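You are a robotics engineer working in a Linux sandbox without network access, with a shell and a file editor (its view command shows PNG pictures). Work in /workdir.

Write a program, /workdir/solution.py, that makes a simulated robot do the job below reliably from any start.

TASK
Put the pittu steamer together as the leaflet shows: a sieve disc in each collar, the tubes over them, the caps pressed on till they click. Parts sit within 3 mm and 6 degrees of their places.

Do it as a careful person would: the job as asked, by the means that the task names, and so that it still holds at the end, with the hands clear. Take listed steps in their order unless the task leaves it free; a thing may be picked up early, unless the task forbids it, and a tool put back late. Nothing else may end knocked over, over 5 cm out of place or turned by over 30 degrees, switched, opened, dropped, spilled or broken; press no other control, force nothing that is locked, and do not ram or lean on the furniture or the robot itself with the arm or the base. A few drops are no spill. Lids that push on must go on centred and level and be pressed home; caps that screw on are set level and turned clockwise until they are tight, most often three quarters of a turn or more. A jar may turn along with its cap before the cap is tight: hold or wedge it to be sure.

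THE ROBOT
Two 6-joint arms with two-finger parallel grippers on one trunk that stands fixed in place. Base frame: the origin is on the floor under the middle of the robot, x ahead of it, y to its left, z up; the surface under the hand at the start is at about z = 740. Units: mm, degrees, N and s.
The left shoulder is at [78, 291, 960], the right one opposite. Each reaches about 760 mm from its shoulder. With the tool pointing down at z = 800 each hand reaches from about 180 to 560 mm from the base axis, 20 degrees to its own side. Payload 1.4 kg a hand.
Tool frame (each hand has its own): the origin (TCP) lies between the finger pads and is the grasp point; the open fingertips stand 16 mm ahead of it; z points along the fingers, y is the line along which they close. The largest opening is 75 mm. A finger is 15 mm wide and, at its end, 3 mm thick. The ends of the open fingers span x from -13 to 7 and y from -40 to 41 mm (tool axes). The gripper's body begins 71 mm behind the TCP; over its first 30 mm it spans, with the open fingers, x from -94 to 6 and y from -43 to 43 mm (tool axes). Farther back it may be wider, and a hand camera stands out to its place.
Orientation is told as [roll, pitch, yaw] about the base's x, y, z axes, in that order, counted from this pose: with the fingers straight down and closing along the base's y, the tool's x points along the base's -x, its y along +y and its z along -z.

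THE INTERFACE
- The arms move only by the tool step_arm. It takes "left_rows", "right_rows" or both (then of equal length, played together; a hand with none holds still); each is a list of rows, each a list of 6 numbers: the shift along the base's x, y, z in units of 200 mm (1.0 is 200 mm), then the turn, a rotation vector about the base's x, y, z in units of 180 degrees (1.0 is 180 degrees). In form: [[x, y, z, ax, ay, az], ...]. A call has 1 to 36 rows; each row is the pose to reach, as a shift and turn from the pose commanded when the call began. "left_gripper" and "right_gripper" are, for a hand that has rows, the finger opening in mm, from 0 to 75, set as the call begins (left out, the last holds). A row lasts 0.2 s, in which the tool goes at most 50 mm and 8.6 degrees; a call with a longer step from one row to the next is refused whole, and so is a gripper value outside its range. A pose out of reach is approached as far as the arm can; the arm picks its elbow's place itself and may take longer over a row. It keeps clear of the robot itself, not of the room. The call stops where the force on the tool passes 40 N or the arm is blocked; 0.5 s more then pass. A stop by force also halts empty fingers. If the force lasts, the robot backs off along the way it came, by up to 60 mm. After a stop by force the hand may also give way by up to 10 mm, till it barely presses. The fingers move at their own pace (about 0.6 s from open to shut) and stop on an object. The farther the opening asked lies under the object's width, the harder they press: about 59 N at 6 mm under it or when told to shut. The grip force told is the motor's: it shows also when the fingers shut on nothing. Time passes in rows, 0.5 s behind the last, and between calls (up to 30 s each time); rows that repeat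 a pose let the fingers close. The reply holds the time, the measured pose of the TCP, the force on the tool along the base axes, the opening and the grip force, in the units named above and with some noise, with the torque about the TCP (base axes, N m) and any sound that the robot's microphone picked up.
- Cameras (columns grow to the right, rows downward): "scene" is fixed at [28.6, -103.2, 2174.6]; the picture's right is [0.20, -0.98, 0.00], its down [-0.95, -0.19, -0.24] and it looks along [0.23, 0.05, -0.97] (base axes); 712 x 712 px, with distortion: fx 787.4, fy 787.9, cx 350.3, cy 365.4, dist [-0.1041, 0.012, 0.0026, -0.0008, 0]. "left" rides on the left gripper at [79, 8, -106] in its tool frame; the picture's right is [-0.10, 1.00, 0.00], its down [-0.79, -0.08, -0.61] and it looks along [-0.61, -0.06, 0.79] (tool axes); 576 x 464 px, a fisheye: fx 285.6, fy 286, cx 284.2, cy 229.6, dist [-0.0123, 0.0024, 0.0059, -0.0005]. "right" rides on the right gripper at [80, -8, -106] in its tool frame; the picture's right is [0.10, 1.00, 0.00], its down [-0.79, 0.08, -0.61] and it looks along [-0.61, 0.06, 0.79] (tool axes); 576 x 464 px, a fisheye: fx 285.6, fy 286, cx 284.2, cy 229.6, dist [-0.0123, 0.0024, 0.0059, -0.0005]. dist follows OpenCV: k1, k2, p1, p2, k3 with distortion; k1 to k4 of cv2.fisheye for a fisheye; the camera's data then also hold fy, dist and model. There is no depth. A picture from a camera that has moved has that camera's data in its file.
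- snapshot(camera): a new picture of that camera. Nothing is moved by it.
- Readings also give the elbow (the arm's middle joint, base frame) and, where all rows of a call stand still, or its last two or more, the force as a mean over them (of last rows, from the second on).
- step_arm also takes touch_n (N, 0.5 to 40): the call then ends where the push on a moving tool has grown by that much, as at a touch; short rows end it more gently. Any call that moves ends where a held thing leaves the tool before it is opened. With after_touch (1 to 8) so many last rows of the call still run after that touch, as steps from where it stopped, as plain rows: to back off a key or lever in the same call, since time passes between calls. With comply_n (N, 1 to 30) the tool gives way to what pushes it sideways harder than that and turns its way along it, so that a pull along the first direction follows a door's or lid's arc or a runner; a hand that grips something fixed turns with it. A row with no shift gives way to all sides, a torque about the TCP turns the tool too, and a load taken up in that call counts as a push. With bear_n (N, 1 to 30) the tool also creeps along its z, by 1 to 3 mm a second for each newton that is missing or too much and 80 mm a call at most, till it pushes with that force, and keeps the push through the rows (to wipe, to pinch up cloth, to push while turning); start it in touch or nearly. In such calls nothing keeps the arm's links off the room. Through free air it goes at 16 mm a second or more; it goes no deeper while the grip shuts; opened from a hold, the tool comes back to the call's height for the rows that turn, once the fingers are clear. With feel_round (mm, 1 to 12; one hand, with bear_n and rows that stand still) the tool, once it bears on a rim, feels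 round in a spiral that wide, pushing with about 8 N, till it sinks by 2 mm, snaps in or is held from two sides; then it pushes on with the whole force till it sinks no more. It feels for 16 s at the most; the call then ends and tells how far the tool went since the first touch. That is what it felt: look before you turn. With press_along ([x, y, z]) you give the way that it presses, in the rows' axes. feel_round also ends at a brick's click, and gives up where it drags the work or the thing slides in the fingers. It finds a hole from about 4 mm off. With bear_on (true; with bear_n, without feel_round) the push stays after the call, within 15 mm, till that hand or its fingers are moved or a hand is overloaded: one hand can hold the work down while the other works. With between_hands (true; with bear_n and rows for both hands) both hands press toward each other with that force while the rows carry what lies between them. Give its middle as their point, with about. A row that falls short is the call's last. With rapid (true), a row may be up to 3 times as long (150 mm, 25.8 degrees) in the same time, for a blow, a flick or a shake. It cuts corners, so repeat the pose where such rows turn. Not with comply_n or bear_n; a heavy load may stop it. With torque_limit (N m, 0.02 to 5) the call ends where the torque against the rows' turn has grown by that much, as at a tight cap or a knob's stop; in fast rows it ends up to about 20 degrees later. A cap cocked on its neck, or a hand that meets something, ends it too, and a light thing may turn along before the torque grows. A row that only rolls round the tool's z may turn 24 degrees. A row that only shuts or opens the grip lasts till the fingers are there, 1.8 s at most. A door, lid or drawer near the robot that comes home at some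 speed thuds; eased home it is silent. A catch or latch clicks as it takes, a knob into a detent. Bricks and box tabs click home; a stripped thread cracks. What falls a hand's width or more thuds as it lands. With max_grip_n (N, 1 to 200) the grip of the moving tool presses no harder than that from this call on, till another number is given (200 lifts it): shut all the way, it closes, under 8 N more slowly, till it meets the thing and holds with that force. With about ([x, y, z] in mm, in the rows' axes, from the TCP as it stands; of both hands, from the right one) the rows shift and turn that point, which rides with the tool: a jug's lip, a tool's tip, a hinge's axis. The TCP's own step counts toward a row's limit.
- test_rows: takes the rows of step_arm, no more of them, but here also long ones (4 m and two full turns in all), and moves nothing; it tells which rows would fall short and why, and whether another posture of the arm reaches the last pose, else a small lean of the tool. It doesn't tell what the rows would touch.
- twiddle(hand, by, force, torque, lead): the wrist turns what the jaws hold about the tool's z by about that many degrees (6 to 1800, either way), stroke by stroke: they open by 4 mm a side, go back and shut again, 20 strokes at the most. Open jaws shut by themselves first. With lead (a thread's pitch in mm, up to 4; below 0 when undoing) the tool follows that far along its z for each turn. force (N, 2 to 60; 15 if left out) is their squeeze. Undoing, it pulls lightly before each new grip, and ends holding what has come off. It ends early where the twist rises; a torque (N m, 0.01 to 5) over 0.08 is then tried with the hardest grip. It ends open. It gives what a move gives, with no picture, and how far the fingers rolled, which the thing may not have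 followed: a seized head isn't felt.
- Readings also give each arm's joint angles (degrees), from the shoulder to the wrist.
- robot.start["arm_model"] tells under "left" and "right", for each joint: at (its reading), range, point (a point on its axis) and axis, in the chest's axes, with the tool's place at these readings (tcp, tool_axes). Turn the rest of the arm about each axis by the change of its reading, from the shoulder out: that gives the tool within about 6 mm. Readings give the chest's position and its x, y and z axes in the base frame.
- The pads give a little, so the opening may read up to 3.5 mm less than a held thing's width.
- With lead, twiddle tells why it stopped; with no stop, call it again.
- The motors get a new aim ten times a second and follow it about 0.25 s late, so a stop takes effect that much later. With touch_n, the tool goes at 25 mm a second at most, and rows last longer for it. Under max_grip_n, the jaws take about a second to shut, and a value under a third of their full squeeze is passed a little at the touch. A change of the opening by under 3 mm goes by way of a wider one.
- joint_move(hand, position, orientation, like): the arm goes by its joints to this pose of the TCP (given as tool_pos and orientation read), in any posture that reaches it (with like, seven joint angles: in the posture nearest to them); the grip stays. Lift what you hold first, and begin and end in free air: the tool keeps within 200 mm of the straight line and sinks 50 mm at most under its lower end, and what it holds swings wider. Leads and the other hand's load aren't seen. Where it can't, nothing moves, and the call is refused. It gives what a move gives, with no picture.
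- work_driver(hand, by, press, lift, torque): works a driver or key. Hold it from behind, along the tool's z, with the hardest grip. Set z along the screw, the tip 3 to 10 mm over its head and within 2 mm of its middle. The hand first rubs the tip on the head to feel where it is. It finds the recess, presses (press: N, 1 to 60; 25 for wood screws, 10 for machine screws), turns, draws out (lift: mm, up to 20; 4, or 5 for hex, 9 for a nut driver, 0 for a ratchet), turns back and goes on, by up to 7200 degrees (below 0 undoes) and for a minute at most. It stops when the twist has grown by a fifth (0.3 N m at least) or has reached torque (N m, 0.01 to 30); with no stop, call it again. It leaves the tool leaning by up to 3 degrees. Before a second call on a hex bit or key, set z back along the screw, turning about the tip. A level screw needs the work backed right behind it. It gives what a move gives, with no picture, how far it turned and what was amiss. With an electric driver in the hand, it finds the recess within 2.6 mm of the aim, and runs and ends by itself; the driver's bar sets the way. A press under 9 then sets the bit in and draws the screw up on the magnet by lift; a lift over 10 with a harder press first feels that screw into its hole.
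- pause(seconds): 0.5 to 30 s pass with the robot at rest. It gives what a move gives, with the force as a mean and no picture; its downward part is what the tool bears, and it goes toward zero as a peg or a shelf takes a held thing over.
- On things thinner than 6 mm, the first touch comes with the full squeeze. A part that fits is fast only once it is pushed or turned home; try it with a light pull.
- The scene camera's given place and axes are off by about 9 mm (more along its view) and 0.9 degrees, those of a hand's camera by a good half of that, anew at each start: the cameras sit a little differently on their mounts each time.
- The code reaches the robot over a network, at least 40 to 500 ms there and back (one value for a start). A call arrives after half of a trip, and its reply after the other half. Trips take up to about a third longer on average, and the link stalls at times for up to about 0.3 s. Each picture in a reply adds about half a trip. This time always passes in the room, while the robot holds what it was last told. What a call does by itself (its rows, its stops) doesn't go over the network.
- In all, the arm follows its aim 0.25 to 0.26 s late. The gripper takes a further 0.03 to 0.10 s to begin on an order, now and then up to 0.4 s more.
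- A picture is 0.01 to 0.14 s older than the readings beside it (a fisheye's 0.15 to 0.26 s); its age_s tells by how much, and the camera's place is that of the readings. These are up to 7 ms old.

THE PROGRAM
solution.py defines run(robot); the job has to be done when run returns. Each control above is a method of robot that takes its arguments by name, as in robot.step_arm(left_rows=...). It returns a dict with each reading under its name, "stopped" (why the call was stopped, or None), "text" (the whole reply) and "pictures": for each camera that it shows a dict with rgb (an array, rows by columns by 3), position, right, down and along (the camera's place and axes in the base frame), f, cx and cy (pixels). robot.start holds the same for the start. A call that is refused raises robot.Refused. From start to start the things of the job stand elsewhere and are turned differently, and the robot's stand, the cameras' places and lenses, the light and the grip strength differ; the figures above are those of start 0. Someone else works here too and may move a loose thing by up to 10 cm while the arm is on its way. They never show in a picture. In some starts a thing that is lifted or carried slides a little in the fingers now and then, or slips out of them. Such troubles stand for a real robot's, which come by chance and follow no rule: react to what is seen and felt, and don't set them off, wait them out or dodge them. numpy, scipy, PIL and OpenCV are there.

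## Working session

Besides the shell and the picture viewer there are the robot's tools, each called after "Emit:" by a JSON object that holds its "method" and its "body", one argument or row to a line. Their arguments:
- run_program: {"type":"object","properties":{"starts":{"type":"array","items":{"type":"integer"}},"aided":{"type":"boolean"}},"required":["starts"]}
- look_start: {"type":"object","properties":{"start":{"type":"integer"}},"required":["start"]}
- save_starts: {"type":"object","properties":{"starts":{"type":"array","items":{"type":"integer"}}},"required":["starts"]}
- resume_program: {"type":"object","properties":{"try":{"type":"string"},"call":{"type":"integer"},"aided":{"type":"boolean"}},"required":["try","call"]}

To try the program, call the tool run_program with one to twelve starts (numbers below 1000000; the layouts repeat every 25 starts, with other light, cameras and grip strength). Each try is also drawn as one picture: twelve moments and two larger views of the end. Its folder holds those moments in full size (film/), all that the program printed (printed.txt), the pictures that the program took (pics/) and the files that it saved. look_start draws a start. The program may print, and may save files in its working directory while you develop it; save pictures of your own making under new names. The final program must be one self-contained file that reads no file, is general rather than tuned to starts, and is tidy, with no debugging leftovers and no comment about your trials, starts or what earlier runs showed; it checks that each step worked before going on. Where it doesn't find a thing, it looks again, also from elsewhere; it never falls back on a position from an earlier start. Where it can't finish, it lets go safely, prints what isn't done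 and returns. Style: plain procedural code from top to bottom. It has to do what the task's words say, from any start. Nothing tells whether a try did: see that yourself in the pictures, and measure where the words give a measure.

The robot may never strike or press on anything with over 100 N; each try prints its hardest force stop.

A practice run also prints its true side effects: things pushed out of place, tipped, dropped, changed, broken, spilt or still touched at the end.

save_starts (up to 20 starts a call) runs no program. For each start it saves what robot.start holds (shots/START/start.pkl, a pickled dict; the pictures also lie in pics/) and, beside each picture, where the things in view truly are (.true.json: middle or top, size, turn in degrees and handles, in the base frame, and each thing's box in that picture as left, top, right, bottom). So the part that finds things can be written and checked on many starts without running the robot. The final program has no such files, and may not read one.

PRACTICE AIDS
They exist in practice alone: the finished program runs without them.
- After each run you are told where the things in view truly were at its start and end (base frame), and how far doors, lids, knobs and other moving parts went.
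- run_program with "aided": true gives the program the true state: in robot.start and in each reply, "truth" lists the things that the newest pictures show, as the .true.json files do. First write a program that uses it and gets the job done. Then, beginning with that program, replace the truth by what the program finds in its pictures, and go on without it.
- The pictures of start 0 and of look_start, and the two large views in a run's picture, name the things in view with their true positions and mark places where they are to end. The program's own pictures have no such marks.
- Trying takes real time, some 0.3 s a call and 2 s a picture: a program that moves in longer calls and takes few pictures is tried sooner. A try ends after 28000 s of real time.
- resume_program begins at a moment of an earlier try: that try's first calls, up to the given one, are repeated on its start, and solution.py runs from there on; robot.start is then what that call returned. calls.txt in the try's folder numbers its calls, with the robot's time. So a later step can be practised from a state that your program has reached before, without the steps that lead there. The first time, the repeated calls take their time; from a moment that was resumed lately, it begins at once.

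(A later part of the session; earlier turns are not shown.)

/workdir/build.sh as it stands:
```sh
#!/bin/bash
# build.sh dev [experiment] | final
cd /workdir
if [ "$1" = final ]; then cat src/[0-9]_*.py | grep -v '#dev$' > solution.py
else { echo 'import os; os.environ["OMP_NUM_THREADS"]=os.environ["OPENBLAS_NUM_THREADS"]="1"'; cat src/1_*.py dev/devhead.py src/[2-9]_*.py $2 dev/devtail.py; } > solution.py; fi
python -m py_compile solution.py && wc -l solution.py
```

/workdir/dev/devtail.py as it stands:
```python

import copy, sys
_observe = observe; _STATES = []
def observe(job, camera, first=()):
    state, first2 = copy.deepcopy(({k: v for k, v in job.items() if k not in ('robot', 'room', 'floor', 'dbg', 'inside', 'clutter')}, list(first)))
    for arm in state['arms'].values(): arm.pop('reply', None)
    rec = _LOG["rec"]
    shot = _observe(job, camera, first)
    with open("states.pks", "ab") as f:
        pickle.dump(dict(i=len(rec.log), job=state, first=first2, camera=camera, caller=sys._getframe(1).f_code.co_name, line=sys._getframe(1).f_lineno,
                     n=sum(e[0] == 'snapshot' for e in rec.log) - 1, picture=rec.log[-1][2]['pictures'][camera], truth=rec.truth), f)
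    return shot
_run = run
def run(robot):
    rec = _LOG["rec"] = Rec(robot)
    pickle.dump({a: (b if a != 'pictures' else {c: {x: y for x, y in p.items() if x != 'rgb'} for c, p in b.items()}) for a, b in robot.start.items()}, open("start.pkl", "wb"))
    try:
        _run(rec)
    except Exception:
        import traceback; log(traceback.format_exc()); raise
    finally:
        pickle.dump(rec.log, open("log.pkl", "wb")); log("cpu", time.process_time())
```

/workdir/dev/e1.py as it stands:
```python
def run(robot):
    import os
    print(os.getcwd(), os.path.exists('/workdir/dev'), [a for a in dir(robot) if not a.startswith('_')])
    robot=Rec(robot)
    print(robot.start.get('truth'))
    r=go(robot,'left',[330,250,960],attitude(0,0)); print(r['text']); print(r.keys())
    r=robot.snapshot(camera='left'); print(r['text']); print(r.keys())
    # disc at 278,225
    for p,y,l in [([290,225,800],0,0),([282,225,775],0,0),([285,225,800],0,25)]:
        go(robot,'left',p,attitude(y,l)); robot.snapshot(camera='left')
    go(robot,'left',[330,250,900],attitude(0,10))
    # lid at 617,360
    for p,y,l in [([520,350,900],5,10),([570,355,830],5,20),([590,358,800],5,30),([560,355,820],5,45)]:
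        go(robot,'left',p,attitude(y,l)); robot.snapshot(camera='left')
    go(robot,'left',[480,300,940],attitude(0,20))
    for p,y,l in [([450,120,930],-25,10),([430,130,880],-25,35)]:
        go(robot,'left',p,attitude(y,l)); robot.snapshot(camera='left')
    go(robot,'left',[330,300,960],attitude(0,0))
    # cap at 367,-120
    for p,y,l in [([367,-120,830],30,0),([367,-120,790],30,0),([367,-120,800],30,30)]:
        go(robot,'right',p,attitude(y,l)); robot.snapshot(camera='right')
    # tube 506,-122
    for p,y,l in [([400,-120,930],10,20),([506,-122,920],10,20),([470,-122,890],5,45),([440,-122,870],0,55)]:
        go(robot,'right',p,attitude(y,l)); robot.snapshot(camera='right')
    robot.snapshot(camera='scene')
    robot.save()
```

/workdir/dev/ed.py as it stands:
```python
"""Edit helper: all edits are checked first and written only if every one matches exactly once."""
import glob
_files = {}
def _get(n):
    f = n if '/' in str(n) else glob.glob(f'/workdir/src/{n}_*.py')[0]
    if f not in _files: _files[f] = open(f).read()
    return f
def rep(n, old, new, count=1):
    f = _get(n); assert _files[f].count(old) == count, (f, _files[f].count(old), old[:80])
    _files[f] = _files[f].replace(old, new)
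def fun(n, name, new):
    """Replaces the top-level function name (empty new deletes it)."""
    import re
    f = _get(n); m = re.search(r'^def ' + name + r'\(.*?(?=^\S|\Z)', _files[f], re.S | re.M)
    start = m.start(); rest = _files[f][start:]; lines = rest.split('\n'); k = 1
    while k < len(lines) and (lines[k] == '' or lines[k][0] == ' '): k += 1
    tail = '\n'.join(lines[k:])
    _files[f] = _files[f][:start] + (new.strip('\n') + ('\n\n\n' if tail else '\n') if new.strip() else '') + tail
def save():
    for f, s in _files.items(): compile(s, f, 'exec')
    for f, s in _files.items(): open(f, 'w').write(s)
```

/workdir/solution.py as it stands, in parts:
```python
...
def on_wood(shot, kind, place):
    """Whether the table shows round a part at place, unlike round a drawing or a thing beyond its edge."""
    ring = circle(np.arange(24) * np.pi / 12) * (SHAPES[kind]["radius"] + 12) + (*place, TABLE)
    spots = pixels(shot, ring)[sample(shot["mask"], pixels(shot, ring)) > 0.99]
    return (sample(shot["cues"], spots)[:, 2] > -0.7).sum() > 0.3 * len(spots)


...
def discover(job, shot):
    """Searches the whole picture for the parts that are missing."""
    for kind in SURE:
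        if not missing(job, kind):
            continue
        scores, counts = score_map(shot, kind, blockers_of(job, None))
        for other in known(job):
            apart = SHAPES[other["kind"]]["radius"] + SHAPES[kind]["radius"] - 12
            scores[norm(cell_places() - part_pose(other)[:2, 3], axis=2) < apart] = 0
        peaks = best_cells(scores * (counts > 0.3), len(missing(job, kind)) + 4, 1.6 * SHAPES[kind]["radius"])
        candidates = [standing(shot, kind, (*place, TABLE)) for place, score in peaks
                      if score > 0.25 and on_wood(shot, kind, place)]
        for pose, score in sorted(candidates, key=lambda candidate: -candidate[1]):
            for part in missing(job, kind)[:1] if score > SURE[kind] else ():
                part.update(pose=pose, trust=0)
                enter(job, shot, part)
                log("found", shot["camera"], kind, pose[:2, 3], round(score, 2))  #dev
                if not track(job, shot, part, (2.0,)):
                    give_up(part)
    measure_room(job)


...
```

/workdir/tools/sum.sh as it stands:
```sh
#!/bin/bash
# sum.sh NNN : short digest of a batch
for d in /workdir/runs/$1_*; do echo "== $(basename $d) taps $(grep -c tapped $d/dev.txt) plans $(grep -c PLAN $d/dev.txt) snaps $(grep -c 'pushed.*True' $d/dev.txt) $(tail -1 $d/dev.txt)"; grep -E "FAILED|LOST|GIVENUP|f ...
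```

View /tmp/a.png

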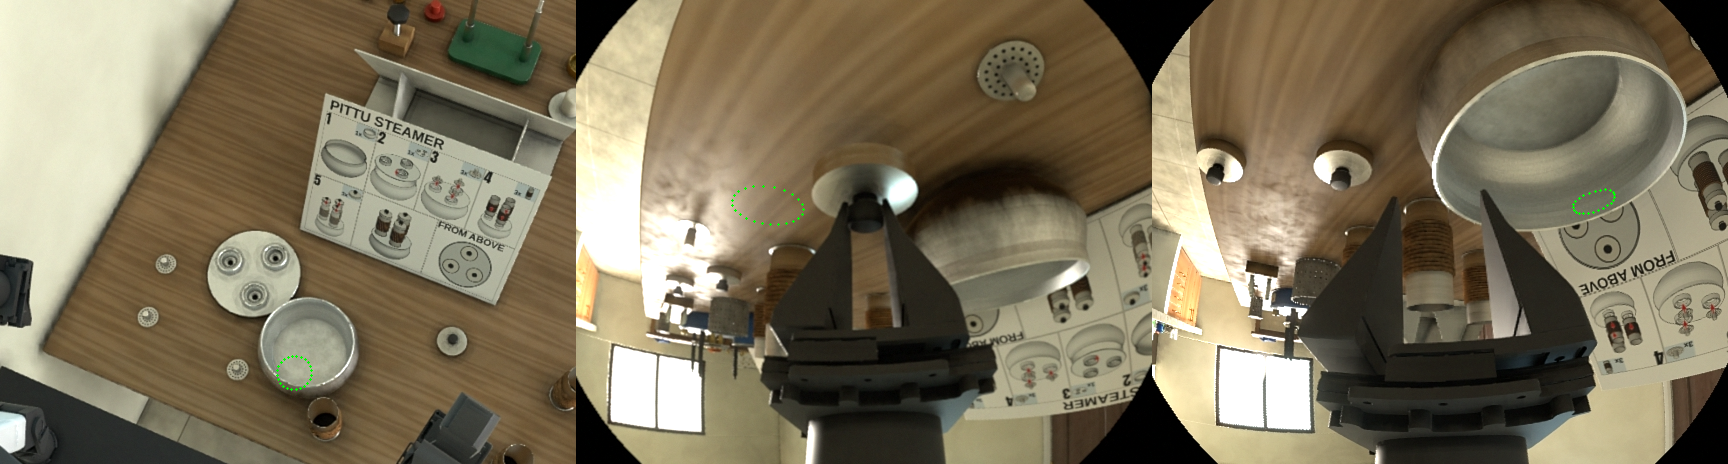

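```bash
cd /workdir && cat > /tmp/e.py <<'EOF'
import sys; sys.path.insert(0,'/workdir/dev')
from ed import *
rep(6,'''if score > 0.25 and on_wood(shot, kind, place)]''','''if score > 0.25 and (kind in ("pot", "lid") or on_wood(shot, kind, place))]''')
save()
EOF
python /tmp/e.py && ./build.sh dev && python -m pyflakes solution.py 2>&1 | head; cp solution.py versions/v015.py
```

```text
1856 solution.py
python3.13: No module named pyflakes
```

Emit:
{"method": "run_program", "body": {
  "starts": [2,10,11,19,21,24,101,103,105,108],
  "aided": true
}}

```text
start 2: the program ran to its end; ended at 1236 s after 478 calls; force stops 0; side effects: none; picture: runs/015_start2/film.png
truly, at the start (base frame, mm): steamer pot middle [543.0, 6.0, 781.0], turned -80.0 degrees; three-collar lid middle [521.0, 387.0, 753.0], turned -6.0 degrees; sieve disc middle [376.0, 355.0, 751.0], turned 170.0 degrees; steaming tube middle [570.0, -198.0, 802.0], turned -41.0 degrees; sieve disc middle [358.0, 463.0, 751.0], turned -177.0 degrees; steaming tube middle [527.0, -304.0, 802.0], turned 63.0 degrees; sieve disc middle [600.0, 164.0, 751.0], turned 99.0 degrees; steaming tube middle [739.0, -294.0, 802.0], turned -38.0 degrees; tube cap middle [322.0, 92.0, 755.0], turned 38.0 degrees; tube cap middle [446.0, -155.0, 755.0], turned -7.0 degrees; tube cap middle [316.0, -205.0, 755.0], turned 153.0 degrees; stove wick middle [360.0, -574.0, 774.0], turned -90.0 degrees; stove wick middle [400.0, -574.0, 774.0], turned -90.0 degrees; wide pierced sleeve middle [495.0, -495.0, 778.0], turned -90.0 degrees; stove wick middle [360.0, -610.0, 774.0], turned -90.0 degrees; stove wick middle [400.0, -610.0, 774.0], turned -90.0 degrees
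truly, at the end (base frame, mm): steamer pot middle [407.0, -21.0, 781.0], turned -74.0 degrees; three-collar lid middle [408.0, -21.0, 827.0], turned -43.0 degrees; steaming tube middle [423.0, -71.0, 887.0], turned 20.0 degrees; steaming tube middle [443.0, 18.0, 887.0], turned 103.0 degrees; steaming tube middle [358.0, -9.0, 887.0], turned 28.0 degrees; tube cap middle [443.0, 18.0, 953.0], turned 40.0 degrees; tube cap middle [358.0, -9.0, 953.0], turned 17.0 degrees; tube cap middle [423.0, -71.0, 953.0], turned 165.0 degrees; stove wick middle [360.0, -574.0, 774.0], turned -90.0 degrees; stove wick middle [400.0, -574.0, 774.0], turned -90.0 degrees; wide pierced sleeve middle [495.0, -495.0, 778.0], turned -90.0 degrees; stove wick middle [360.0, -610.0, 774.0], turned -90.0 degrees; stove wick middle [400.0, -610.0, 774.0], turned -90.0 degrees; wick block middle [380.0, -610.0, 753.0], turned -90.0 degrees; stove wick middle [360.0, -646.0, 774.0], turned -90.0 degrees; stove wick middle [400.0, -646.0, 774.0], turned -90.0 degrees
The steamer is put together.

start 10: the program ran to its end; ended at 1606 s after 632 calls; force stops 0; side effects: none; picture: runs/015_start10/film.png
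truly, at the start (base frame, mm): steamer pot middle [558.0, 19.0, 781.0], turned -86.0 degrees; three-collar lid middle [529.0, 258.0, 753.0], turned -174.0 degrees; sieve disc middle [376.0, 99.0, 751.0], turned -55.0 degrees; steaming tube middle [605.0, -351.0, 802.0], turned -128.0 degrees; sieve disc middle [371.0, 188.0, 751.0], turned 83.0 degrees; steaming tube middle [610.0, -132.0, 802.0], turned 100.0 degrees; sieve disc middle [381.0, 5.0, 751.0], turned -5.0 degrees; steaming tube middle [440.0, -275.0, 802.0], turned 113.0 degrees; tube cap middle [373.0, -103.0, 755.0], turned -110.0 degrees; tube cap middle [482.0, -173.0, 755.0], turned -99.0 degrees; tube cap middle [359.0, -419.0, 755.0], turned 8.0 degrees; wide pierced sleeve middle [495.0, -545.0, 778.0], turned -90.0 degrees
truly, at the end (base frame, mm): steamer pot middle [472.0, -2.0, 781.0], turned -75.0 degrees; three-collar lid middle [472.0, -2.0, 827.0], turned 144.0 degrees; sieve disc middle [450.0, 45.0, 846.0], turned -44.0 degrees; steaming tube middle [441.0, -45.0, 887.0], turned -69.0 degrees; sieve disc middle [441.0, -45.0, 846.0], turned 61.0 degrees; steaming tube middle [523.0, -8.0, 887.0], turned 115.0 degrees; sieve disc middle [524.0, -7.0, 846.0], turned -16.0 degrees; steaming tube middle [450.0, 46.0, 887.0], turned 147.0 degrees; tube cap middle [523.0, -8.0, 953.0], turned -110.0 degrees; tube cap middle [450.0, 46.0, 953.0], turned -74.0 degrees; tube cap middle [441.0, -45.0, 953.0], turned 64.0 degrees; stove wick middle [360.0, -624.0, 774.0], turned -90.0 degrees; wide pierced sleeve middle [495.0, -545.0, 778.0], turned -90.0 degrees; stove wick middle [400.0, -624.0, 774.0], turned -90.0 degrees; stove wick middle [360.0, -660.0, 774.0], turned -90.0 degrees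; stove wick middle [400.0, -660.0, 774.0], turned -90.0 degrees
The steamer is put together.

start 11: the program ran to its end; ended at 419 s after 140 calls; force stops 0; side effects: pittu pot is still touched; picture: runs/015_start11/film.png
truly, at the start (base frame, mm): steamer pot middle [552.0, 19.0, 781.0], turned 92.0 degrees; three-collar lid middle [565.0, 247.0, 753.0], turned 94.0 degrees; sieve disc middle [360.0, 187.0, 751.0], turned 103.0 degrees; steaming tube middle [370.0, 94.0, 802.0], turned -108.0 degrees; sieve disc middle [383.0, 322.0, 751.0], turned -65.0 degrees; steaming tube middle [497.0, -210.0, 802.0], turned -35.0 degrees; sieve disc middle [428.0, 392.0, 751.0], turned 154.0 degrees; steaming tube middle [373.0, 2.0, 802.0], turned 104.0 degrees; tube cap middle [669.0, -133.0, 755.0], turned -97.0 degrees; tube cap middle [708.0, -234.0, 755.0], turned 167.0 degrees; tube cap middle [384.0, -370.0, 755.0], turned -22.0 degrees; stove wick middle [360.0, -574.0, 774.0], turned -90.0 degrees; stove wick middle [400.0, -574.0, 774.0], turned -90.0 degrees; stove wick middle [360.0, -610.0, 774.0], turned -90.0 degrees; stove wick middle [400.0, -610.0, 774.0], turned -90.0 degrees; wide pierced sleeve middle [495.0, -495.0, 778.0], turned -90.0 degrees
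truly, at the end (base frame, mm): steamer pot middle [620.0, 51.0, 820.0], turned 90.0 degrees; three-collar lid middle [565.0, 247.0, 753.0], turned 94.0 degrees; sieve disc middle [360.0, 187.0, 751.0], turned 103.0 degrees; steaming tube middle [370.0, 94.0, 802.0], turned -108.0 degrees; sieve disc middle [383.0, 322.0, 751.0], turned -65.0 degrees; steaming tube middle [497.0, -210.0, 802.0], turned -35.0 degrees; sieve disc middle [428.0, 392.0, 751.0], turned 154.0 degrees; steaming tube middle [491.0, -329.0, 802.0], turned 16.0 degrees; tube cap middle [669.0, -133.0, 755.0], turned -97.0 degrees; tube cap middle [708.0, -234.0, 755.0], turned 167.0 degrees; tube cap middle [384.0, -370.0, 755.0], turned -22.0 degrees; leaflet middle [808.0, 154.0, 873.0], turned -91.0 degrees; stove wick middle [360.0, -574.0, 774.0], turned -90.0 degrees; stove wick middle [400.0, -574.0, 774.0], turned -90.0 degrees; wide pierced sleeve middle [495.0, -495.0, 778.0], turned -90.0 degrees; stove wick middle [360.0, -610.0, 774.0], turned -90.0 degrees
Not in place: lid, disc, disc, disc, tube, tube, tube, cap, cap, cap

start 19: the program ran to its end; ended at 897 s after 326 calls; force stops 0; side effects: none; picture: runs/015_start19/film.png
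truly, at the start (base frame, mm): steamer pot middle [553.0, -152.0, 781.0], turned 168.0 degrees; three-collar lid middle [539.0, 113.0, 753.0], turned -76.0 degrees; sieve disc middle [388.0, 22.0, 751.0], turned 171.0 degrees; steaming tube middle [641.0, -312.0, 802.0], turned -85.0 degrees; sieve disc middle [353.0, -99.0, 751.0], turned -96.0 degrees; steaming tube middle [679.0, -428.0, 802.0], turned 166.0 degrees; sieve disc middle [358.0, 203.0, 751.0], turned 9.0 degrees; steaming tube middle [549.0, -455.0, 802.0], turned -113.0 degrees; tube cap middle [331.0, -217.0, 755.0], turned 108.0 degrees; tube cap middle [486.0, -324.0, 755.0], turned 115.0 degrees; tube cap middle [371.0, -524.0, 755.0], turned 44.0 degrees; stove wick middle [360.0, -774.0, 774.0], turned -90.0 degrees; stove wick middle [400.0, -774.0, 774.0], turned -90.0 degrees; wide pierced sleeve middle [495.0, -695.0, 778.0], turned -90.0 degrees; stove wick middle [360.0, -810.0, 774.0], turned -90.0 degrees; stove wick middle [400.0, -810.0, 774.0], turned -90.0 degrees
truly, at the end (base frame, mm): steamer pot middle [419.0, -104.0, 781.0], turned 179.0 degrees; three-collar lid middle [419.0, -105.0, 827.0], turned -129.0 degrees; sieve disc middle [427.0, -54.0, 846.0], turned -173.0 degrees; steaming tube middle [459.0, -137.0, 887.0], turned 4.0 degrees; sieve disc middle [459.0, -137.0, 846.0], turned -114.0 degrees; steaming tube middle [370.0, -124.0, 887.0], turned -167.0 degrees; sieve disc middle [370.0, -124.0, 846.0], turned -6.0 degrees; steaming tube middle [426.0, -53.0, 887.0], turned -62.0 degrees; tube cap middle [370.0, -124.0, 953.0], turned 81.0 degrees; tube cap middle [426.0, -53.0, 953.0], turned 152.0 degrees; tube cap middle [459.0, -137.0, 953.0], turned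 102.0 degrees
The steamer is put together.

start 21: the program ran to its end; ended at 1618 s after 628 calls; force stops 0; side effects: none; picture: runs/015_start21/film.png
truly, at the start (base frame, mm): steamer pot middle [555.0, 62.0, 781.0], turned -91.0 degrees; three-collar lid middle [555.0, 328.0, 753.0], turned -85.0 degrees; sieve disc middle [323.0, 342.0, 751.0], turned 3.0 degrees; steaming tube middle [609.0, -202.0, 802.0], turned 135.0 degrees; sieve disc middle [347.0, -5.0, 751.0], turned 153.0 degrees; steaming tube middle [754.0, -251.0, 802.0], turned -173.0 degrees; sieve disc middle [406.0, 361.0, 751.0], turned 152.0 degrees; steaming tube middle [473.0, -230.0, 802.0], turned 93.0 degrees; tube cap middle [364.0, -168.0, 755.0], turned -41.0 degrees; tube cap middle [369.0, 193.0, 755.0], turned 49.0 degrees; tube cap middle [549.0, -88.0, 755.0], turned 79.0 degrees; stove wick middle [360.0, -574.0, 774.0], turned -90.0 degrees; stove wick middle [400.0, -574.0, 774.0], turned -90.0 degrees; stove wick middle [360.0, -610.0, 774.0], turned -90.0 degrees; wide pierced sleeve middle [495.0, -495.0, 778.0], turned -90.0 degrees; stove wick middle [400.0, -610.0, 774.0], turned -90.0 degrees
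truly, at the end (base frame, mm): steamer pot middle [397.0, 2.0, 781.0], turned -107.0 degrees; three-collar lid middle [397.0, 3.0, 827.0], turned -102.0 degrees; steaming tube middle [381.0, 52.0, 887.0], turned 173.0 degrees; steaming tube middle [362.0, -36.0, 887.0], turned 135.0 degrees; steaming tube middle [448.0, -8.0, 887.0], turned 120.0 degrees; tube cap middle [448.0, -8.0, 953.0], turned -27.0 degrees; tube cap middle [381.0, 52.0, 953.0], turned 30.0 degrees; tube cap middle [362.0, -36.0, 953.0], turned 98.0 degrees; stove wick middle [360.0, -574.0, 774.0], turned -90.0 degrees; stove wick middle [400.0, -574.0, 774.0], turned -90.0 degrees; wide pierced sleeve middle [495.0, -495.0, 778.0], turned -90.0 degrees; stove wick middle [360.0, -610.0, 774.0], turned -90.0 degrees; stove wick middle [400.0, -610.0, 774.0], turned -90.0 degrees; wick block middle [380.0, -610.0, 753.0], turned -90.0 degrees; stove wick middle [360.0, -646.0, 774.0], turned -90.0 degrees; stove wick middle [400.0, -646.0, 774.0], turned -90.0 degrees
The steamer is put together.

start 24: the program ran to its end; ended at 1764 s after 777 calls; force stops 0; side effects: none; picture: runs/015_start24/film.png
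truly, at the start (base frame, mm): steamer pot middle [576.0, -57.0, 781.0], turned 179.0 degrees; three-collar lid middle [556.0, 261.0, 753.0], turned -84.0 degrees; sieve disc middle [352.0, 356.0, 751.0], turned 89.0 degrees; steaming tube middle [505.0, -422.0, 802.0], turned 101.0 degrees; sieve disc middle [605.0, 112.0, 751.0], turned 92.0 degrees; steaming tube middle [730.0, -357.0, 802.0], turned 10.0 degrees; sieve disc middle [406.0, -8.0, 751.0], turned 144.0 degrees; steaming tube middle [584.0, -324.0, 802.0], turned 150.0 degrees; tube cap middle [411.0, -334.0, 755.0], turned 170.0 degrees; tube cap middle [498.0, -226.0, 755.0], turned -91.0 degrees; tube cap middle [366.0, -132.0, 755.0], turned 135.0 degrees; stove wick middle [360.0, -624.0, 774.0], turned -90.0 degrees; stove wick middle [400.0, -624.0, 774.0], turned -90.0 degrees; stove wick middle [360.0, -660.0, 774.0], turned -90.0 degrees; stove wick middle [400.0, -660.0, 774.0], turned -90.0 degrees; wide pierced sleeve middle [495.0, -545.0, 778.0], turned -90.0 degrees
truly, at the end (base frame, mm): steamer pot middle [399.0, 5.0, 781.0], turned 177.0 degrees; three-collar lid middle [398.0, 5.0, 827.0], turned -101.0 degrees; sieve disc middle [449.0, -4.0, 846.0], turned 40.0 degrees; steaming tube middle [381.0, 54.0, 887.0], turned 164.0 degrees; sieve disc middle [381.0, 54.0, 846.0], turned 74.0 degrees; steaming tube middle [364.0, -35.0, 887.0], turned 14.0 degrees; sieve disc middle [364.0, -34.0, 846.0], turned 138.0 degrees; steaming tube middle [449.0, -5.0, 887.0], turned -170.0 degrees; tube cap middle [381.0, 54.0, 953.0], turned -136.0 degrees; tube cap middle [449.0, -5.0, 953.0], turned -64.0 degrees; tube cap middle [364.0, -35.0, 953.0], turned 148.0 degrees; stove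 wick middle [360.0, -624.0, 774.0], turned -90.0 degrees; wide pierced sleeve middle [495.0, -545.0, 778.0], turned -90.0 degrees; stove wick middle [400.0, -624.0, 774.0], turned -90.0 degrees; stove wick middle [360.0, -660.0, 774.0], turned -90.0 degrees
The steamer is put together.

start 101: the program ran to its end; ended at 1152 s after 480 calls; force stops 0; side effects: none; picture: runs/015_start101/film.png
truly, at the start (base frame, mm): steamer pot middle [533.0, -38.0, 781.0], turned -91.0 degrees; three-collar lid middle [562.0, 203.0, 753.0], turned -74.0 degrees; sieve disc middle [331.0, 266.0, 751.0], turned 176.0 degrees; steaming tube middle [469.0, -432.0, 802.0], turned -169.0 degrees; sieve disc middle [357.0, 77.0, 751.0], turned -169.0 degrees; steaming tube middle [664.0, -230.0, 802.0], turned -155.0 degrees; sieve disc middle [407.0, 248.0, 751.0], turned -101.0 degrees; steaming tube middle [368.0, -194.0, 802.0], turned 105.0 degrees; tube cap middle [523.0, -188.0, 755.0], turned -102.0 degrees; tube cap middle [558.0, -324.0, 755.0], turned 79.0 degrees; tube cap middle [376.0, -421.0, 755.0], turned -96.0 degrees; stove wick middle [360.0, -674.0, 774.0], turned -90.0 degrees; stove wick middle [400.0, -674.0, 774.0], turned -90.0 degrees; wide pierced sleeve middle [495.0, -595.0, 778.0], turned -90.0 degrees; stove wick middle [360.0, -710.0, 774.0], turned -90.0 degrees; stove wick middle [400.0, -710.0, 774.0], turned -90.0 degrees
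truly, at the end (base frame, mm): steamer pot middle [407.0, -56.0, 781.0], turned -85.0 degrees; three-collar lid middle [407.0, -56.0, 827.0], turned -102.0 degrees; sieve disc middle [390.0, -7.0, 846.0], turned 141.0 degrees; steaming tube middle [457.0, -67.0, 887.0], turned -121.0 degrees; sieve disc middle [457.0, -67.0, 846.0], turned -151.0 degrees; steaming tube middle [372.0, -96.0, 887.0], turned -110.0 degrees; sieve disc middle [373.0, -96.0, 846.0], turned -145.0 degrees; steaming tube middle [390.0, -7.0, 887.0], turned 87.0 degrees; tube cap middle [372.0, -96.0, 953.0], turned -85.0 degrees; tube cap middle [457.0, -67.0, 953.0], turned 112.0 degrees; tube cap middle [390.0, -7.0, 953.0], turned -33.0 degrees; wide pierced sleeve middle [495.0, -595.0, 778.0], turned -90.0 degrees; stove wick middle [360.0, -674.0, 774.0], turned -90.0 degrees
The steamer is put together.

start 103: the program ran to its end; ended at 615 s after 242 calls; force stops 0; side effects: none; picture: runs/015_start103/film.png
truly, at the start (base frame, mm): steamer pot middle [504.0, -51.0, 781.0], turned 84.0 degrees; three-collar lid middle [481.0, 332.0, 753.0], turned 95.0 degrees; sieve disc middle [295.0, 159.0, 751.0], turned -50.0 degrees; steaming tube middle [520.0, -250.0, 802.0], turned -14.0 degrees; sieve disc middle [283.0, -8.0, 751.0], turned -178.0 degrees; steaming tube middle [421.0, -309.0, 802.0], turned 1.0 degrees; sieve disc middle [495.0, 169.0, 751.0], turned 121.0 degrees; steaming tube middle [535.0, -366.0, 802.0], turned -111.0 degrees; tube cap middle [335.0, -103.0, 755.0], turned 163.0 degrees; tube cap middle [427.0, -220.0, 755.0], turned -111.0 degrees; tube cap middle [298.0, -298.0, 755.0], turned 26.0 degrees
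truly, at the end (base frame, mm): steamer pot middle [412.0, 1.0, 781.0], turned 93.0 degrees; three-collar lid middle [554.0, 129.0, 761.0], turned 95.0 degrees; sieve disc middle [295.0, 159.0, 751.0], turned -50.0 degrees; steaming tube middle [520.0, -250.0, 802.0], turned -14.0 degrees; sieve disc middle [283.0, -8.0, 751.0], turned -178.0 degrees; steaming tube middle [421.0, -309.0, 802.0], turned 1.0 degrees; sieve disc middle [496.0, 169.0, 751.0], turned 121.0 degrees; steaming tube middle [535.0, -366.0, 802.0], turned -111.0 degrees; tube cap middle [335.0, -103.0, 755.0], turned 163.0 degrees; tube cap middle [427.0, -220.0, 755.0], turned -111.0 degrees; tube cap middle [298.0, -298.0, 755.0], turned 26.0 degrees; wide pierced sleeve middle [445.0, -545.0, 778.0], turned -90.0 degrees; stove wick middle [310.0, -624.0, 774.0], turned -90.0 degrees; stove wick middle [350.0, -624.0, 774.0], turned -90.0 degrees; stove wick middle [310.0, -660.0, 774.0], turned -90.0 degrees; stove wick middle [350.0, -660.0, 774.0], turned -90.0 degrees
Not in place: lid, disc, disc, disc, tube, tube, tube, cap, cap, cap

start 105: the program ran to its end; ended at 888 s after 294 calls; force stops 0; side effects: none; picture: runs/015_start105/film.png
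truly, at the start (base frame, mm): steamer pot middle [495.0, -76.0, 781.0], turned 101.0 degrees; three-collar lid middle [472.0, 253.0, 753.0], turned -165.0 degrees; sieve disc middle [310.0, -67.0, 751.0], turned 88.0 degrees; steaming tube middle [615.0, -376.0, 802.0], turned -164.0 degrees; sieve disc middle [308.0, 184.0, 751.0], turned -33.0 degrees; steaming tube middle [485.0, -347.0, 802.0], turned 74.0 degrees; sieve disc middle [424.0, 85.0, 751.0], turned -118.0 degrees; steaming tube middle [547.0, -244.0, 802.0], turned -92.0 degrees; tube cap middle [308.0, 61.0, 755.0], turned -45.0 degrees; tube cap middle [340.0, -267.0, 755.0], turned 3.0 degrees; tube cap middle [404.0, -483.0, 755.0], turned -83.0 degrees; stove wick middle [310.0, -674.0, 774.0], turned -90.0 degrees; stove wick middle [350.0, -674.0, 774.0], turned -90.0 degrees; wide pierced sleeve middle [445.0, -595.0, 778.0], turned -90.0 degrees; stove wick middle [310.0, -710.0, 774.0], turned -90.0 degrees; stove wick middle [350.0, -710.0, 774.0], turned -90.0 degrees
truly, at the end (base frame, mm): steamer pot middle [439.0, -48.0, 781.0], turned 129.0 degrees; three-collar lid middle [440.0, -49.0, 827.0], turned 138.0 degrees; steaming tube middle [404.0, -87.0, 887.0], turned -104.0 degrees; steaming tube middle [490.0, -60.0, 887.0], turned 105.0 degrees; steaming tube middle [423.0, 1.0, 887.0], turned -59.0 degrees; tube cap middle [423.0, 1.0, 953.0], turned -40.0 degrees; tube cap middle [404.0, -87.0, 953.0], turned 95.0 degrees; tube cap middle [490.0, -60.0, 953.0], turned -26.0 degrees; wide pierced sleeve middle [445.0, -595.0, 778.0], turned -90.0 degrees; stove wick middle [310.0, -674.0, 774.0], turned -90.0 degrees
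The steamer is put together.

start 108: the program ran to its end; ended at 857 s after 388 calls; force stops 0; side effects: none; picture: runs/015_start108/film.png
truly, at the start (base frame, mm): steamer pot middle [512.0, -10.0, 781.0], turned -102.0 degrees; three-collar lid middle [515.0, 257.0, 753.0], turned -77.0 degrees; sieve disc middle [306.0, 196.0, 751.0], turned -118.0 degrees; steaming tube middle [565.0, -180.0, 802.0], turned -103.0 degrees; sieve disc middle [326.0, 366.0, 751.0], turned 11.0 degrees; steaming tube middle [590.0, -294.0, 802.0], turned -105.0 degrees; sieve disc middle [314.0, 118.0, 751.0], turned 162.0 degrees; steaming tube middle [528.0, -409.0, 802.0], turned 156.0 degrees; tube cap middle [310.0, -242.0, 755.0], turned -9.0 degrees; tube cap middle [342.0, -155.0, 755.0], turned -98.0 degrees; tube cap middle [401.0, -276.0, 755.0], turned -110.0 degrees; stove wick middle [310.0, -624.0, 774.0], turned -90.0 degrees; stove wick middle [350.0, -624.0, 774.0], turned -90.0 degrees; wide pierced sleeve middle [445.0, -545.0, 778.0], turned -90.0 degrees; stove wick middle [310.0, -660.0, 774.0], turned -90.0 degrees; stove wick middle [350.0, -660.0, 774.0], turned -90.0 degrees
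truly, at the end (base frame, mm): steamer pot middle [400.0, -28.0, 781.0], turned -93.0 degrees; three-collar lid middle [554.0, 83.0, 753.0], turned -88.0 degrees; sieve disc middle [306.0, 196.0, 751.0], turned -118.0 degrees; steaming tube middle [565.0, -180.0, 802.0], turned -103.0 degrees; sieve disc middle [326.0, 366.0, 751.0], turned 11.0 degrees; steaming tube middle [590.0, -294.0, 802.0], turned -105.0 degrees; sieve disc middle [314.0, 118.0, 751.0], turned 162.0 degrees; steaming tube middle [528.0, -409.0, 802.0], turned 156.0 degrees; tube cap middle [310.0, -242.0, 755.0], turned -9.0 degrees; tube cap middle [342.0, -155.0, 755.0], turned -98.0 degrees; tube cap middle [401.0, -276.0, 755.0], turned -110.0 degrees; wide pierced sleeve middle [445.0, -545.0, 778.0], turned -90.0 degrees; stove wick middle [310.0, -624.0, 774.0], turned -90.0 degrees; stove wick middle [350.0, -624.0, 774.0], turned -90.0 degrees; stove wick middle [310.0, -660.0, 774.0], turned -90.0 degrees; stove wick middle [350.0, -660.0, 774.0], turned -90.0 degrees
Not in place: lid, disc, disc, disc, tube, tube, tube, cap, cap, cap
```

```bash
cd /workdir && tools/sum.sh 015 14
```

```text
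== 015_start10 taps 45 plans 19 snaps 3 [632 1605] cpu 217.129013048
[178 440] FAILED lid
[185 461] FAILED lid
[188 473]   GIVENUP pot [552.8   66.55 740.  ]
[333 782] FAILED lid
[340 804] FAILED lid
[343 816]   GIVENUP pot [522.59  39.26 740.01]
[607 1532] STOPPED stopped in row 16 (right hand): the held thing left the tool; the commanded pose is now the measured one t: 153
[608 1533]   LOST from the hand cap 0.0
[608 1533] FAILED cap
== 015_start101 taps 30 plans 15 snaps 3 [480 1151] cpu 167.139354084
[8 25]   GIVENUP disc [340.55 114.8  740.  ]
[8 25]   GIVENUP tube [ 367.25 -147.71  740.  ]
[8 25]   GIVENUP tube [ 473.81 -383.09  740.  ]
[8 25]   GIVENUP cap [ 561.12 -272.77  740.  ]
[8 25]   GIVENUP cap [ 381.23 -374.31  740.  ]
[8 25]   GIVENUP cap [ 380.08 -414.04  740.  ]
[166 372] FAILED lid
[173 392] FAILED lid
[176 402]   GIVENUP pot [496.41  15.19 740.  ]
[398 955] STOPPED stopped in row 12 (right hand): the held thing left the tool; the commanded pose is now the measured one t: 955.
[399 956]   LOST from the hand cap 0.0
[399 956] FAILED cap
== 015_start103 taps 19 plans 5 snaps 0 [242 615] cpu 127.844671571
[8 21]   GIVENUP tube [ 423.78 -307.02  740.  ]
[8 21]   GIVENUP cap [ 300.82 -296.77  740.  ]
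[8 21]   GIVENUP cap [ 429.56 -216.91  740.  ]
[8 21]   GIVENUP disc [285.02 -14.28 740.  ]
[8 21]   GIVENUP tube [ 421.93 -316.3   740.  ]
[8 21]   GIVENUP cap [ 299.09 -304.84  740.  ]
[8 21]   GIVENUP cap [ 428.49 -226.05  740.  ]
[8 21]   GIVENUP tube [ 423.07 -306.99  740.  ]
[8 21]   GIVENUP cap [ 300.11 -296.78  740.  ]
[8 21]   GIVENUP cap [ 428.8  -216.92  740.  ]
[8 21]   GIVENUP tube [ 424.54 -314.82  740.  ]
[8 21]   GIVENUP cap [ 301.59 -302.84  740.  ]
[8 21]   GIVENUP cap [ 431.58 -224.59  740.  ]
[15 52]   GIVENUP cap [ 601.78 -153.71  740.  ]
== 015_start105 taps 13 plans 11 snaps 3 [294 887] cpu 162.964980081
[8 28]   GIVENUP lid [508.63 254.8  740.  ]
[8 28]   GIVENUP disc [341.04 191.46 740.  ]
[8 28]   GIVENUP tube [ 502.53 -356.97  740.  ]
== 015_start108 taps 40 plans 8 snaps 0 [388 857] cpu 146.070543826
[8 25]   GIVENUP disc [315.52  96.52 740.  ]
[8 25]   GIVENUP disc [306.63 173.75 740.  ]
[8 25]   GIVENUP disc [325.27 343.41 740.  ]
[8 25]   GIVENUP cap [ 346.57 -175.19  740.  ]
[8 25]   GIVENUP cap [ 406.66 -294.98  740.  ]
[164 357] FAILED lid
[171 376] FAILED lid
[174 387]   GIVENUP pot [481.6   39.05 740.  ]
[299 638] FAILED lid
[305 659]   GIVENUP cap [ 342.23 -155.67  740.02]
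[372 781] FAILED lid
[376 802]   GIVENUP lid [529.53  73.38 812.5 ]
[376 802] FAILED lid
[384 835]   GIVENUP pot [530.64  74.31 740.01]
== 015_start11 taps 0 plans 45 snaps 0 [140 157] cpu 303.395642658
[51 157] FAILED pot
[53 157] FAILED pot
[55 157] FAILED pot
[57 157] FAILED pot
[59 157] FAILED pot
[61 157] FAILED pot
[63 157] FAILED pot
[65 157] FAILED pot
[67 157] FAILED pot
[69 157] FAILED pot
[71 157] FAILED pot
[73 157] FAILED pot
[75 157] FAILED pot
[77 157] FAILED pot
== 015_start19 taps 13 plans 13 snaps 3 [326 897] cpu 138.170290614
[8 27]   GIVENUP lid [543.19 125.72 740.  ]
[8 27]   GIVENUP disc [399.66  41.77 740.  ]
[8 27]   GIVENUP disc [371.78 224.48 740.  ]
[8 27]   GIVENUP tube [ 555.7 -437.   740. ]
[8 27]   GIVENUP cap [ 494.58 -304.45  740.  ]
[111 328]   GIVENUP disc [359.12 199.62 739.99]
[111 328] FAILED disc
== 015_start2 taps 28 plans 16 snaps 3 [478 1236] cpu 187.343405832
[49 148] STOPPED stopped in row 18 (left hand): the held thing left the tool; the commanded pose is now the measured one t: 148.2
[50 149]   LOST from the hand lid 0.0
[50 149] FAILED lid
[56 177]   GIVENUP disc [600.68 161.94 740.  ]
[185 453] FAILED lid
[192 475] FAILED lid
[195 486]   GIVENUP pot [514.95  77.29 740.  ]
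== 015_start21 taps 42 plans 19 snaps 3 [628 1617] cpu 197.694542526
[182 445] FAILED lid
[187 463] FAILED lid
[189 474]   GIVENUP pot [492.77 101.83 740.  ]
[337 803] FAILED lid
[342 820] FAILED lid
[344 830]   GIVENUP pot [458.42  72.32 740.01]
== 015_start24 taps 58 plans 22 snaps 3 [777 1764] cpu 231.028192269
[8 24]   GIVENUP pot [584.96 -42.21 740.  ]
[8 24]   GIVENUP lid [560.36 276.26 740.  ]
[8 24]   GIVENUP disc [402.05   2.4  740.  ]
[8 24]   GIVENUP cap [ 364.56 -122.02  740.  ]
[181 403] FAILED lid
[186 420] FAILED lid
[188 429]   GIVENUP pot [487.04  95.1  740.  ]
[296 649]   GIVENUP cap [ 364.36 -135.03  740.01]
[329 711] FAILED lid
[333 728]   GIVENUP cap [ 364.35 -134.86  740.  ]
[334 728] FAILED lid
[336 737]   GIVENUP pot [478.89  83.41 740.01]
[476 1012] FAILED lid
[483 1031] FAILED lid
```

```bash
cd /workdir && sed -n 1,400p runs/015_start101/dev.txt | grep -v -E "glide|route|line " | sed -n 30,90p | cut -c1-220
```

```text
[25 88]   look r pot q0.77 s4 (-0 -3 0 t0)
[25 88]   settle 0 [ 2.27  3.74 -1.  ] 0.43
[26 92]   settle 1 [0.96 2.08 0.76] 0.23
[27 93]   settle 2 [-1.45 -1.16  1.74] 0.66
[28 95]   settle 3 [1.56 1.05 3.13] 0.38
[29 97]   settle 4 [0.53 0.92 1.26] 0.45
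[30 98]   gripped 4.7 [-4.3   0.93 -1.9   0.36  1.38  0.39]
[32 102]   look r pot* q0.86 s3 t4.4 (0 -1 3 t4)
[34 112]   look r pot* q0.82 s8 t0.5 (-3 -4 3 t1)
[37 121]   pushed 5 [2.62 3.3  2.01] False
[41 128]   look r pot q0.90 s5 (0 -3 0 t0)
[43 136]   look s 
[43 136] PLAN lid [563. 201.] -> [407. -58. 814.] left lean 18 yaw -46 cost 7 5
[46 148]   look l lid q0.89 s5 (1 -3 0 t0)
[48 152]   look l lid q0.89 s7 (1 -3 0 t0)
[48 152]   settle 0 [ 0.93 -0.35  1.54] 0.23
[49 154]   gripped 48.8 [-0.78 -0.14 -1.52  0.18  0.15  0.13]
[51 157]   look l lid* q0.84 s0 t0.6 (1 -3 0 t1)
[53 165]   look l lid* q0.80 s0 t0.5 (0 -4 1 t1) | pot ?
[54 165]   look r pot q0.78 s2 (0 -4 0 t0)
[56 169]   look l lid* q0.81 s0 t0.2 (1 -4 1 t1) | pot ?
[57 169]   look r pot q0.76 s68 (6 2 0 t0)
[67 191]   tapped [0. 0.] [0.3  0.78 8.09]
[69 194]   look l lid* q0.83 s3 t1.2 (1 -4 -0 t1) | pot ?
[70 194]   look r pot q0.62 s28 (12 8 0 t0)
[73 202]   tapped [0. 0.] [1.28 0.82 8.3 ]
[75 205]   look l lid* q0.83 s3 t1.1 (1 -3 1 t1) | pot ?
[76 205]   look r pot q0.67 s30 (19 13 0 t0)
[81 217]   tapped [1.2 0. ] [1.5  1.24 8.22]
[83 220]   look l lid* q0.82 s1 t1.1 (1 -3 0 t1) | pot ?
[84 220]   look r pot q0.73 s35 (26 19 0 t0)
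[87 228]   tapped [-0.97  0.71] [-0.79  0.89  8.3 ]
[89 231]   look l lid* q0.82 s4 t1.3 (1 -3 1 t1) | pot ? | tube MISSED q0.29 s1 (1 -3 1 t0)
[90 231]   look r pot q0.69 s55 (33 25 0 t0)
[93 240]   tapped [ 0.37 -1.14] [ 0.95 -1.1   8.41]
[95 242]   look l lid* q0.81 s6 t1.4 (1 -3 0 t1) | pot ? | tube MISSED q0.26 s1 (1 -3 1 t0)
[96 242]   look r pot q0.65 s29 (39 30 0 t0)
[100 253]   tapped [0.37 1.14] [0.38 1.21 8.31]
[102 255]   look l lid* q0.82 s3 t1.3 (1 -3 1 t1) | pot ? | tube MISSED q0.27 s0 (1 -3 1 t0)
[103 255]   look r pot q0.60 s60 (47 36 0 t0)
[105 263]   tapped [-0.97 -0.71] [-0.9  -0.33  8.22]
[107 265]   look l lid* q0.82 s3 t1.1 (2 -3 1 t1) | pot ? | tube MISSED q0.28 s1 (1 -3 1 t0)
[108 265]   look r pot q0.61 s28 (54 41 0 t0)
[111 274]   tapped [2.4 0. ] [2.8  0.45 8.17]
[113 276]   look l lid* q0.80 s4 t1.0 (1 -4 1 t1) | pot ? | tube MISSED q0.22 s1 (1 -3 1 t0)
[114 276]   look r pot q0.75 s54 (62 47 0 t0)
[116 283]   tapped [-2.26  0.82] [-2.31  1.01  8.08]
[118 285]   look l lid* q0.79 s3 t1.0 (1 -5 1 t1) | pot ? | tube MISSED q0.21 s2 (1 -3 1 t0)
[119 285]   look r pot q0.63 s47 (69 55 0 t0)
[121 292]   tapped [ 1.84 -1.54] [ 2.43 -2.01  8.77]
[123 294]   look l lid* q0.80 s0 t0.9 (1 -5 1 t1) | pot ? | tube MISSED q0.20 s1 (1 -3 1 t0)
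[124 294]   look r pot q0.54 s28 (76 60 0 t0)
[127 303]   tapped [-1.2   2.08] [-0.45  1.56  8.57]
[129 306]   look l lid* q0.79 s2 t0.9 (1 -4 1 t1) | pot ? | tube MISSED q0.19 s2 (1 -3 1 t0)
[130 306]   look r pot q0.60 s23 (78 63 0 t0)
[137 322]   tapped [ 0.42 -2.36] [ 0.84 -3.16  8.49]
[139 324]   look l lid* q0.78 s3 t1.4 (1 -4 1 t1) | pot ? | tube MISSED q0.16 s1 (1 -3 1 t0)
[140 324]   look r pot q0.57 s32 (85 67 0 t0)
[143 332]   tapped [0.42 2.36] [1.22 2.86 8.41]
[145 334]   look l lid* q0.81 s3 t0.5 (1 -3 1 t0) | pot ? | tube MISSED q0.14 s1 (2 -3 1 t0)
[146 334]   look r pot q0.53 s12 (87 68 0 t0)
```

```bash
cd /workdir && f() { grep -v -E "glide|route|line |settle" runs/$1/dev.txt | awk -F'[][ ]' -v a=$2 -v b=$3 '$2>=a && $2<=b' | cut -c1-${4:-200}; }; f 015_start11 20 56; echo; f 015_start19 106 118; echo; f 015_start2 44 62; echo; f 015_start10 603 614;  echo; f 015_start101 394 404
```

```text
[21 74]   look s 
[21 74] PLAN tube [373.   1.] -> [ 490. -330.  740.] right lean 18 yaw -4 cost 14 1
[23 84]   look r tube q0.79 s1 (-0 -1 1 t0)
[25 89]   look r tube q0.77 s0 (-0 -1 1 t0)
[26 91]   gripped 58.9 [ 0.28 -1.24 -0.64  0.04  0.16 -0.12]
[28 94]   look r tube* q0.77 s2 t0.8 (-1 -2 -0 t1)
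[31 104]   look r tube* q0.73 s8 t0.7 (-0 0 -0 t1)
[34 112]   pushed 5 [ 0.29  1.01 -0.38] False
[38 120]   look r tube q0.72 s1 (-0 0 1 t0)
[40 126]   look s 
[40 126] PLAN pot [551.  18.] -> [398. -46. 740.] left lean 33 yaw -46 cost 15 11
[43 139]   look l pot q0.82 s621 (-17 -9 0 t0)
[45 146]   look l pot q0.85 s22 (0 -1 0 t0)
[48 153]   gripped 4.8 [-2.98 -0.66 -0.68 -0.21  0.58  0.17]
[50 157]   look l pot* q0.69 s7 t3.1 (0 -0 0 t4)
[51 157]   look l pot* q0.71 s1 t3.1 (1 -0 0 t4)
[51 157] FAILED pot
[52 157]   look s 
[52 157] PLAN pot [624.  54.] -> [430. 570. 740.] left lean 33 yaw 36 cost 44 4
[53 157]   look l pot* q0.69 s1 t3.1 (0 -0 -0 t3)
[53 157] FAILED pot
[54 157]   look s 
[54 157] PLAN pot [624.  54.] -> [430. 570. 740.] left lean 33 yaw 36 cost 44 4
[55 157]   look l pot* q0.69 s0 t3.0 (0 -0 -0 t3)
[55 157] FAILED pot
[56 157]   look s 
[56 157] PLAN pot [624.  54.] -> [430. 570. 740.] left lean 33 yaw 36 cost 44 4

[107 313]   look r lid q0.89 s4 (-0 -4 0 t0)
[107 313]   sieve [ 1.06  0.39 -2.29 -1.85  4.5 ] 24 of 27
[107 313]   sits disc [ 0.05 -0.01  1.02 -0.51  0.34  0.01]
[109 320]   look s 
[109 320]   hole 0.61
[109 320] PLAN disc [359. 200.] -> [ 370. -127.  835.] left lean 26 yaw -54 cost 10 2
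[111 328]   sieve [-1.27  1.7  -0.01  0.83 -2.76] 11 of 58
[111 328]   sieve [ 8.77 -4.44 -8.31 -6.12 -1.94] 8 of 55
[111 328]   GIVENUP disc [359.12 199.62 739.99]
[111 328]   look l disc gone | tube MISSED q0.05 s0 (-1 -5 0 t0) | cap MISSED q0.26 s0 (-0 -4 0 t0)
[111 328] found left disc [338. 122.] 0.76
[111 328]   sieve [-0.16  0.65  0.38  0.69  0.07] 25 of 27
[111 328] FAILED disc
[113 336]   look s 
[113 336]   hole 0.6
[113 336] PLAN disc [340. 121.] -> [ 370. -127.  835.] right lean 18 yaw 29 cost 12 1
[116 348]   sieve [-0.2  -0.15  0.46 -0.12 -0.04] 24 of 24
[116 348]   sieve [-0.04  0.02  0.37  0.11 -0.43] 25 of 25
[116 348]   look r disc q0.90 s1 (1 -3 -0 t0)
[118 352]   sieve [-0.17 -0.37  0.6  -0.32  0.08] 20 of 20
[118 352]   sieve [ 0.2  -0.01  0.07  0.16 -0.44] 24 of 24
[118 352]   look r disc q0.90 s4 (1 -3 -0 t0)

[44 136]   look l lid q0.87 s3 (1 -2 0 t0)
[46 140]   gripped 48.5 [-0.62  0.91  0.98 -0.26  0.14 -0.07]
[48 143]   look l lid* q0.88 s0 t0.4 (1 -1 1 t1)
[49 148] STOPPED stopped in row 18 (left hand): the held thing left the tool; the commanded pose is now the measured one t: 148.2
[50 149]   LOST from the hand lid 0.0
[50 149] FAILED lid
[52 157]   look s disc MISSED q-0.05 s0 (3 -3 -0 t0)
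[54 168]   look l disc MISSED q-0.11 s0 (225 -193 -0 t0)
[56 177]   GIVENUP disc [600.68 161.94 740.  ]
[56 177]   look l 
[56 177] found left lid [534. 186.] 0.64
[58 187]   look l 
[61 201]   look r 

[604 1522]   gripped 18.4 [-0.16 -0.57  0.56  0.12 -0.11 -0.13]
[606 1526]   look r cap* q0.72 s0 t0.6 (-0 -2 -0 t0)
[607 1532] STOPPED stopped in row 16 (right hand): the held thing left the tool; the commanded pose is now the measured one t: 1531.8
[608 1533]   LOST from the hand cap 0.0
[608 1533] FAILED cap
[610 1539]   look s 
[610 1539] found scene cap [ 354. -114.] 0.94
[610 1539] PLAN cap [ 354. -116.] -> [523. -10. 939.] right lean 33 yaw 32 cost 20 11
[612 1551]   look r cap q0.79 s3 (-0 -2 0 t0)
[614 1556]   look r cap q0.60 s3 (-0 -2 0 t0)

[395 948]   gripped 18.2 [ 0.93 -0.19  0.05  0.06 -0.2  -0.33]
[397 951]   look r cap* q0.83 s0 t0.4 (2 -4 -0 t0)
[398 955] STOPPED stopped in row 12 (right hand): the held thing left the tool; the commanded pose is now the measured one t: 955.2
[399 956]   LOST from the hand cap 0.0
[399 956] FAILED cap
[401 962]   look s 
[401 962] found scene cap [ 514. -218.] 0.94
[401 962] PLAN cap [ 378. -425.] -> [391. -10. 938.] right lean 18 yaw 41 cost 4 1
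[403 972]   look r cap q0.91 s2 (2 -4 0 t0)
```

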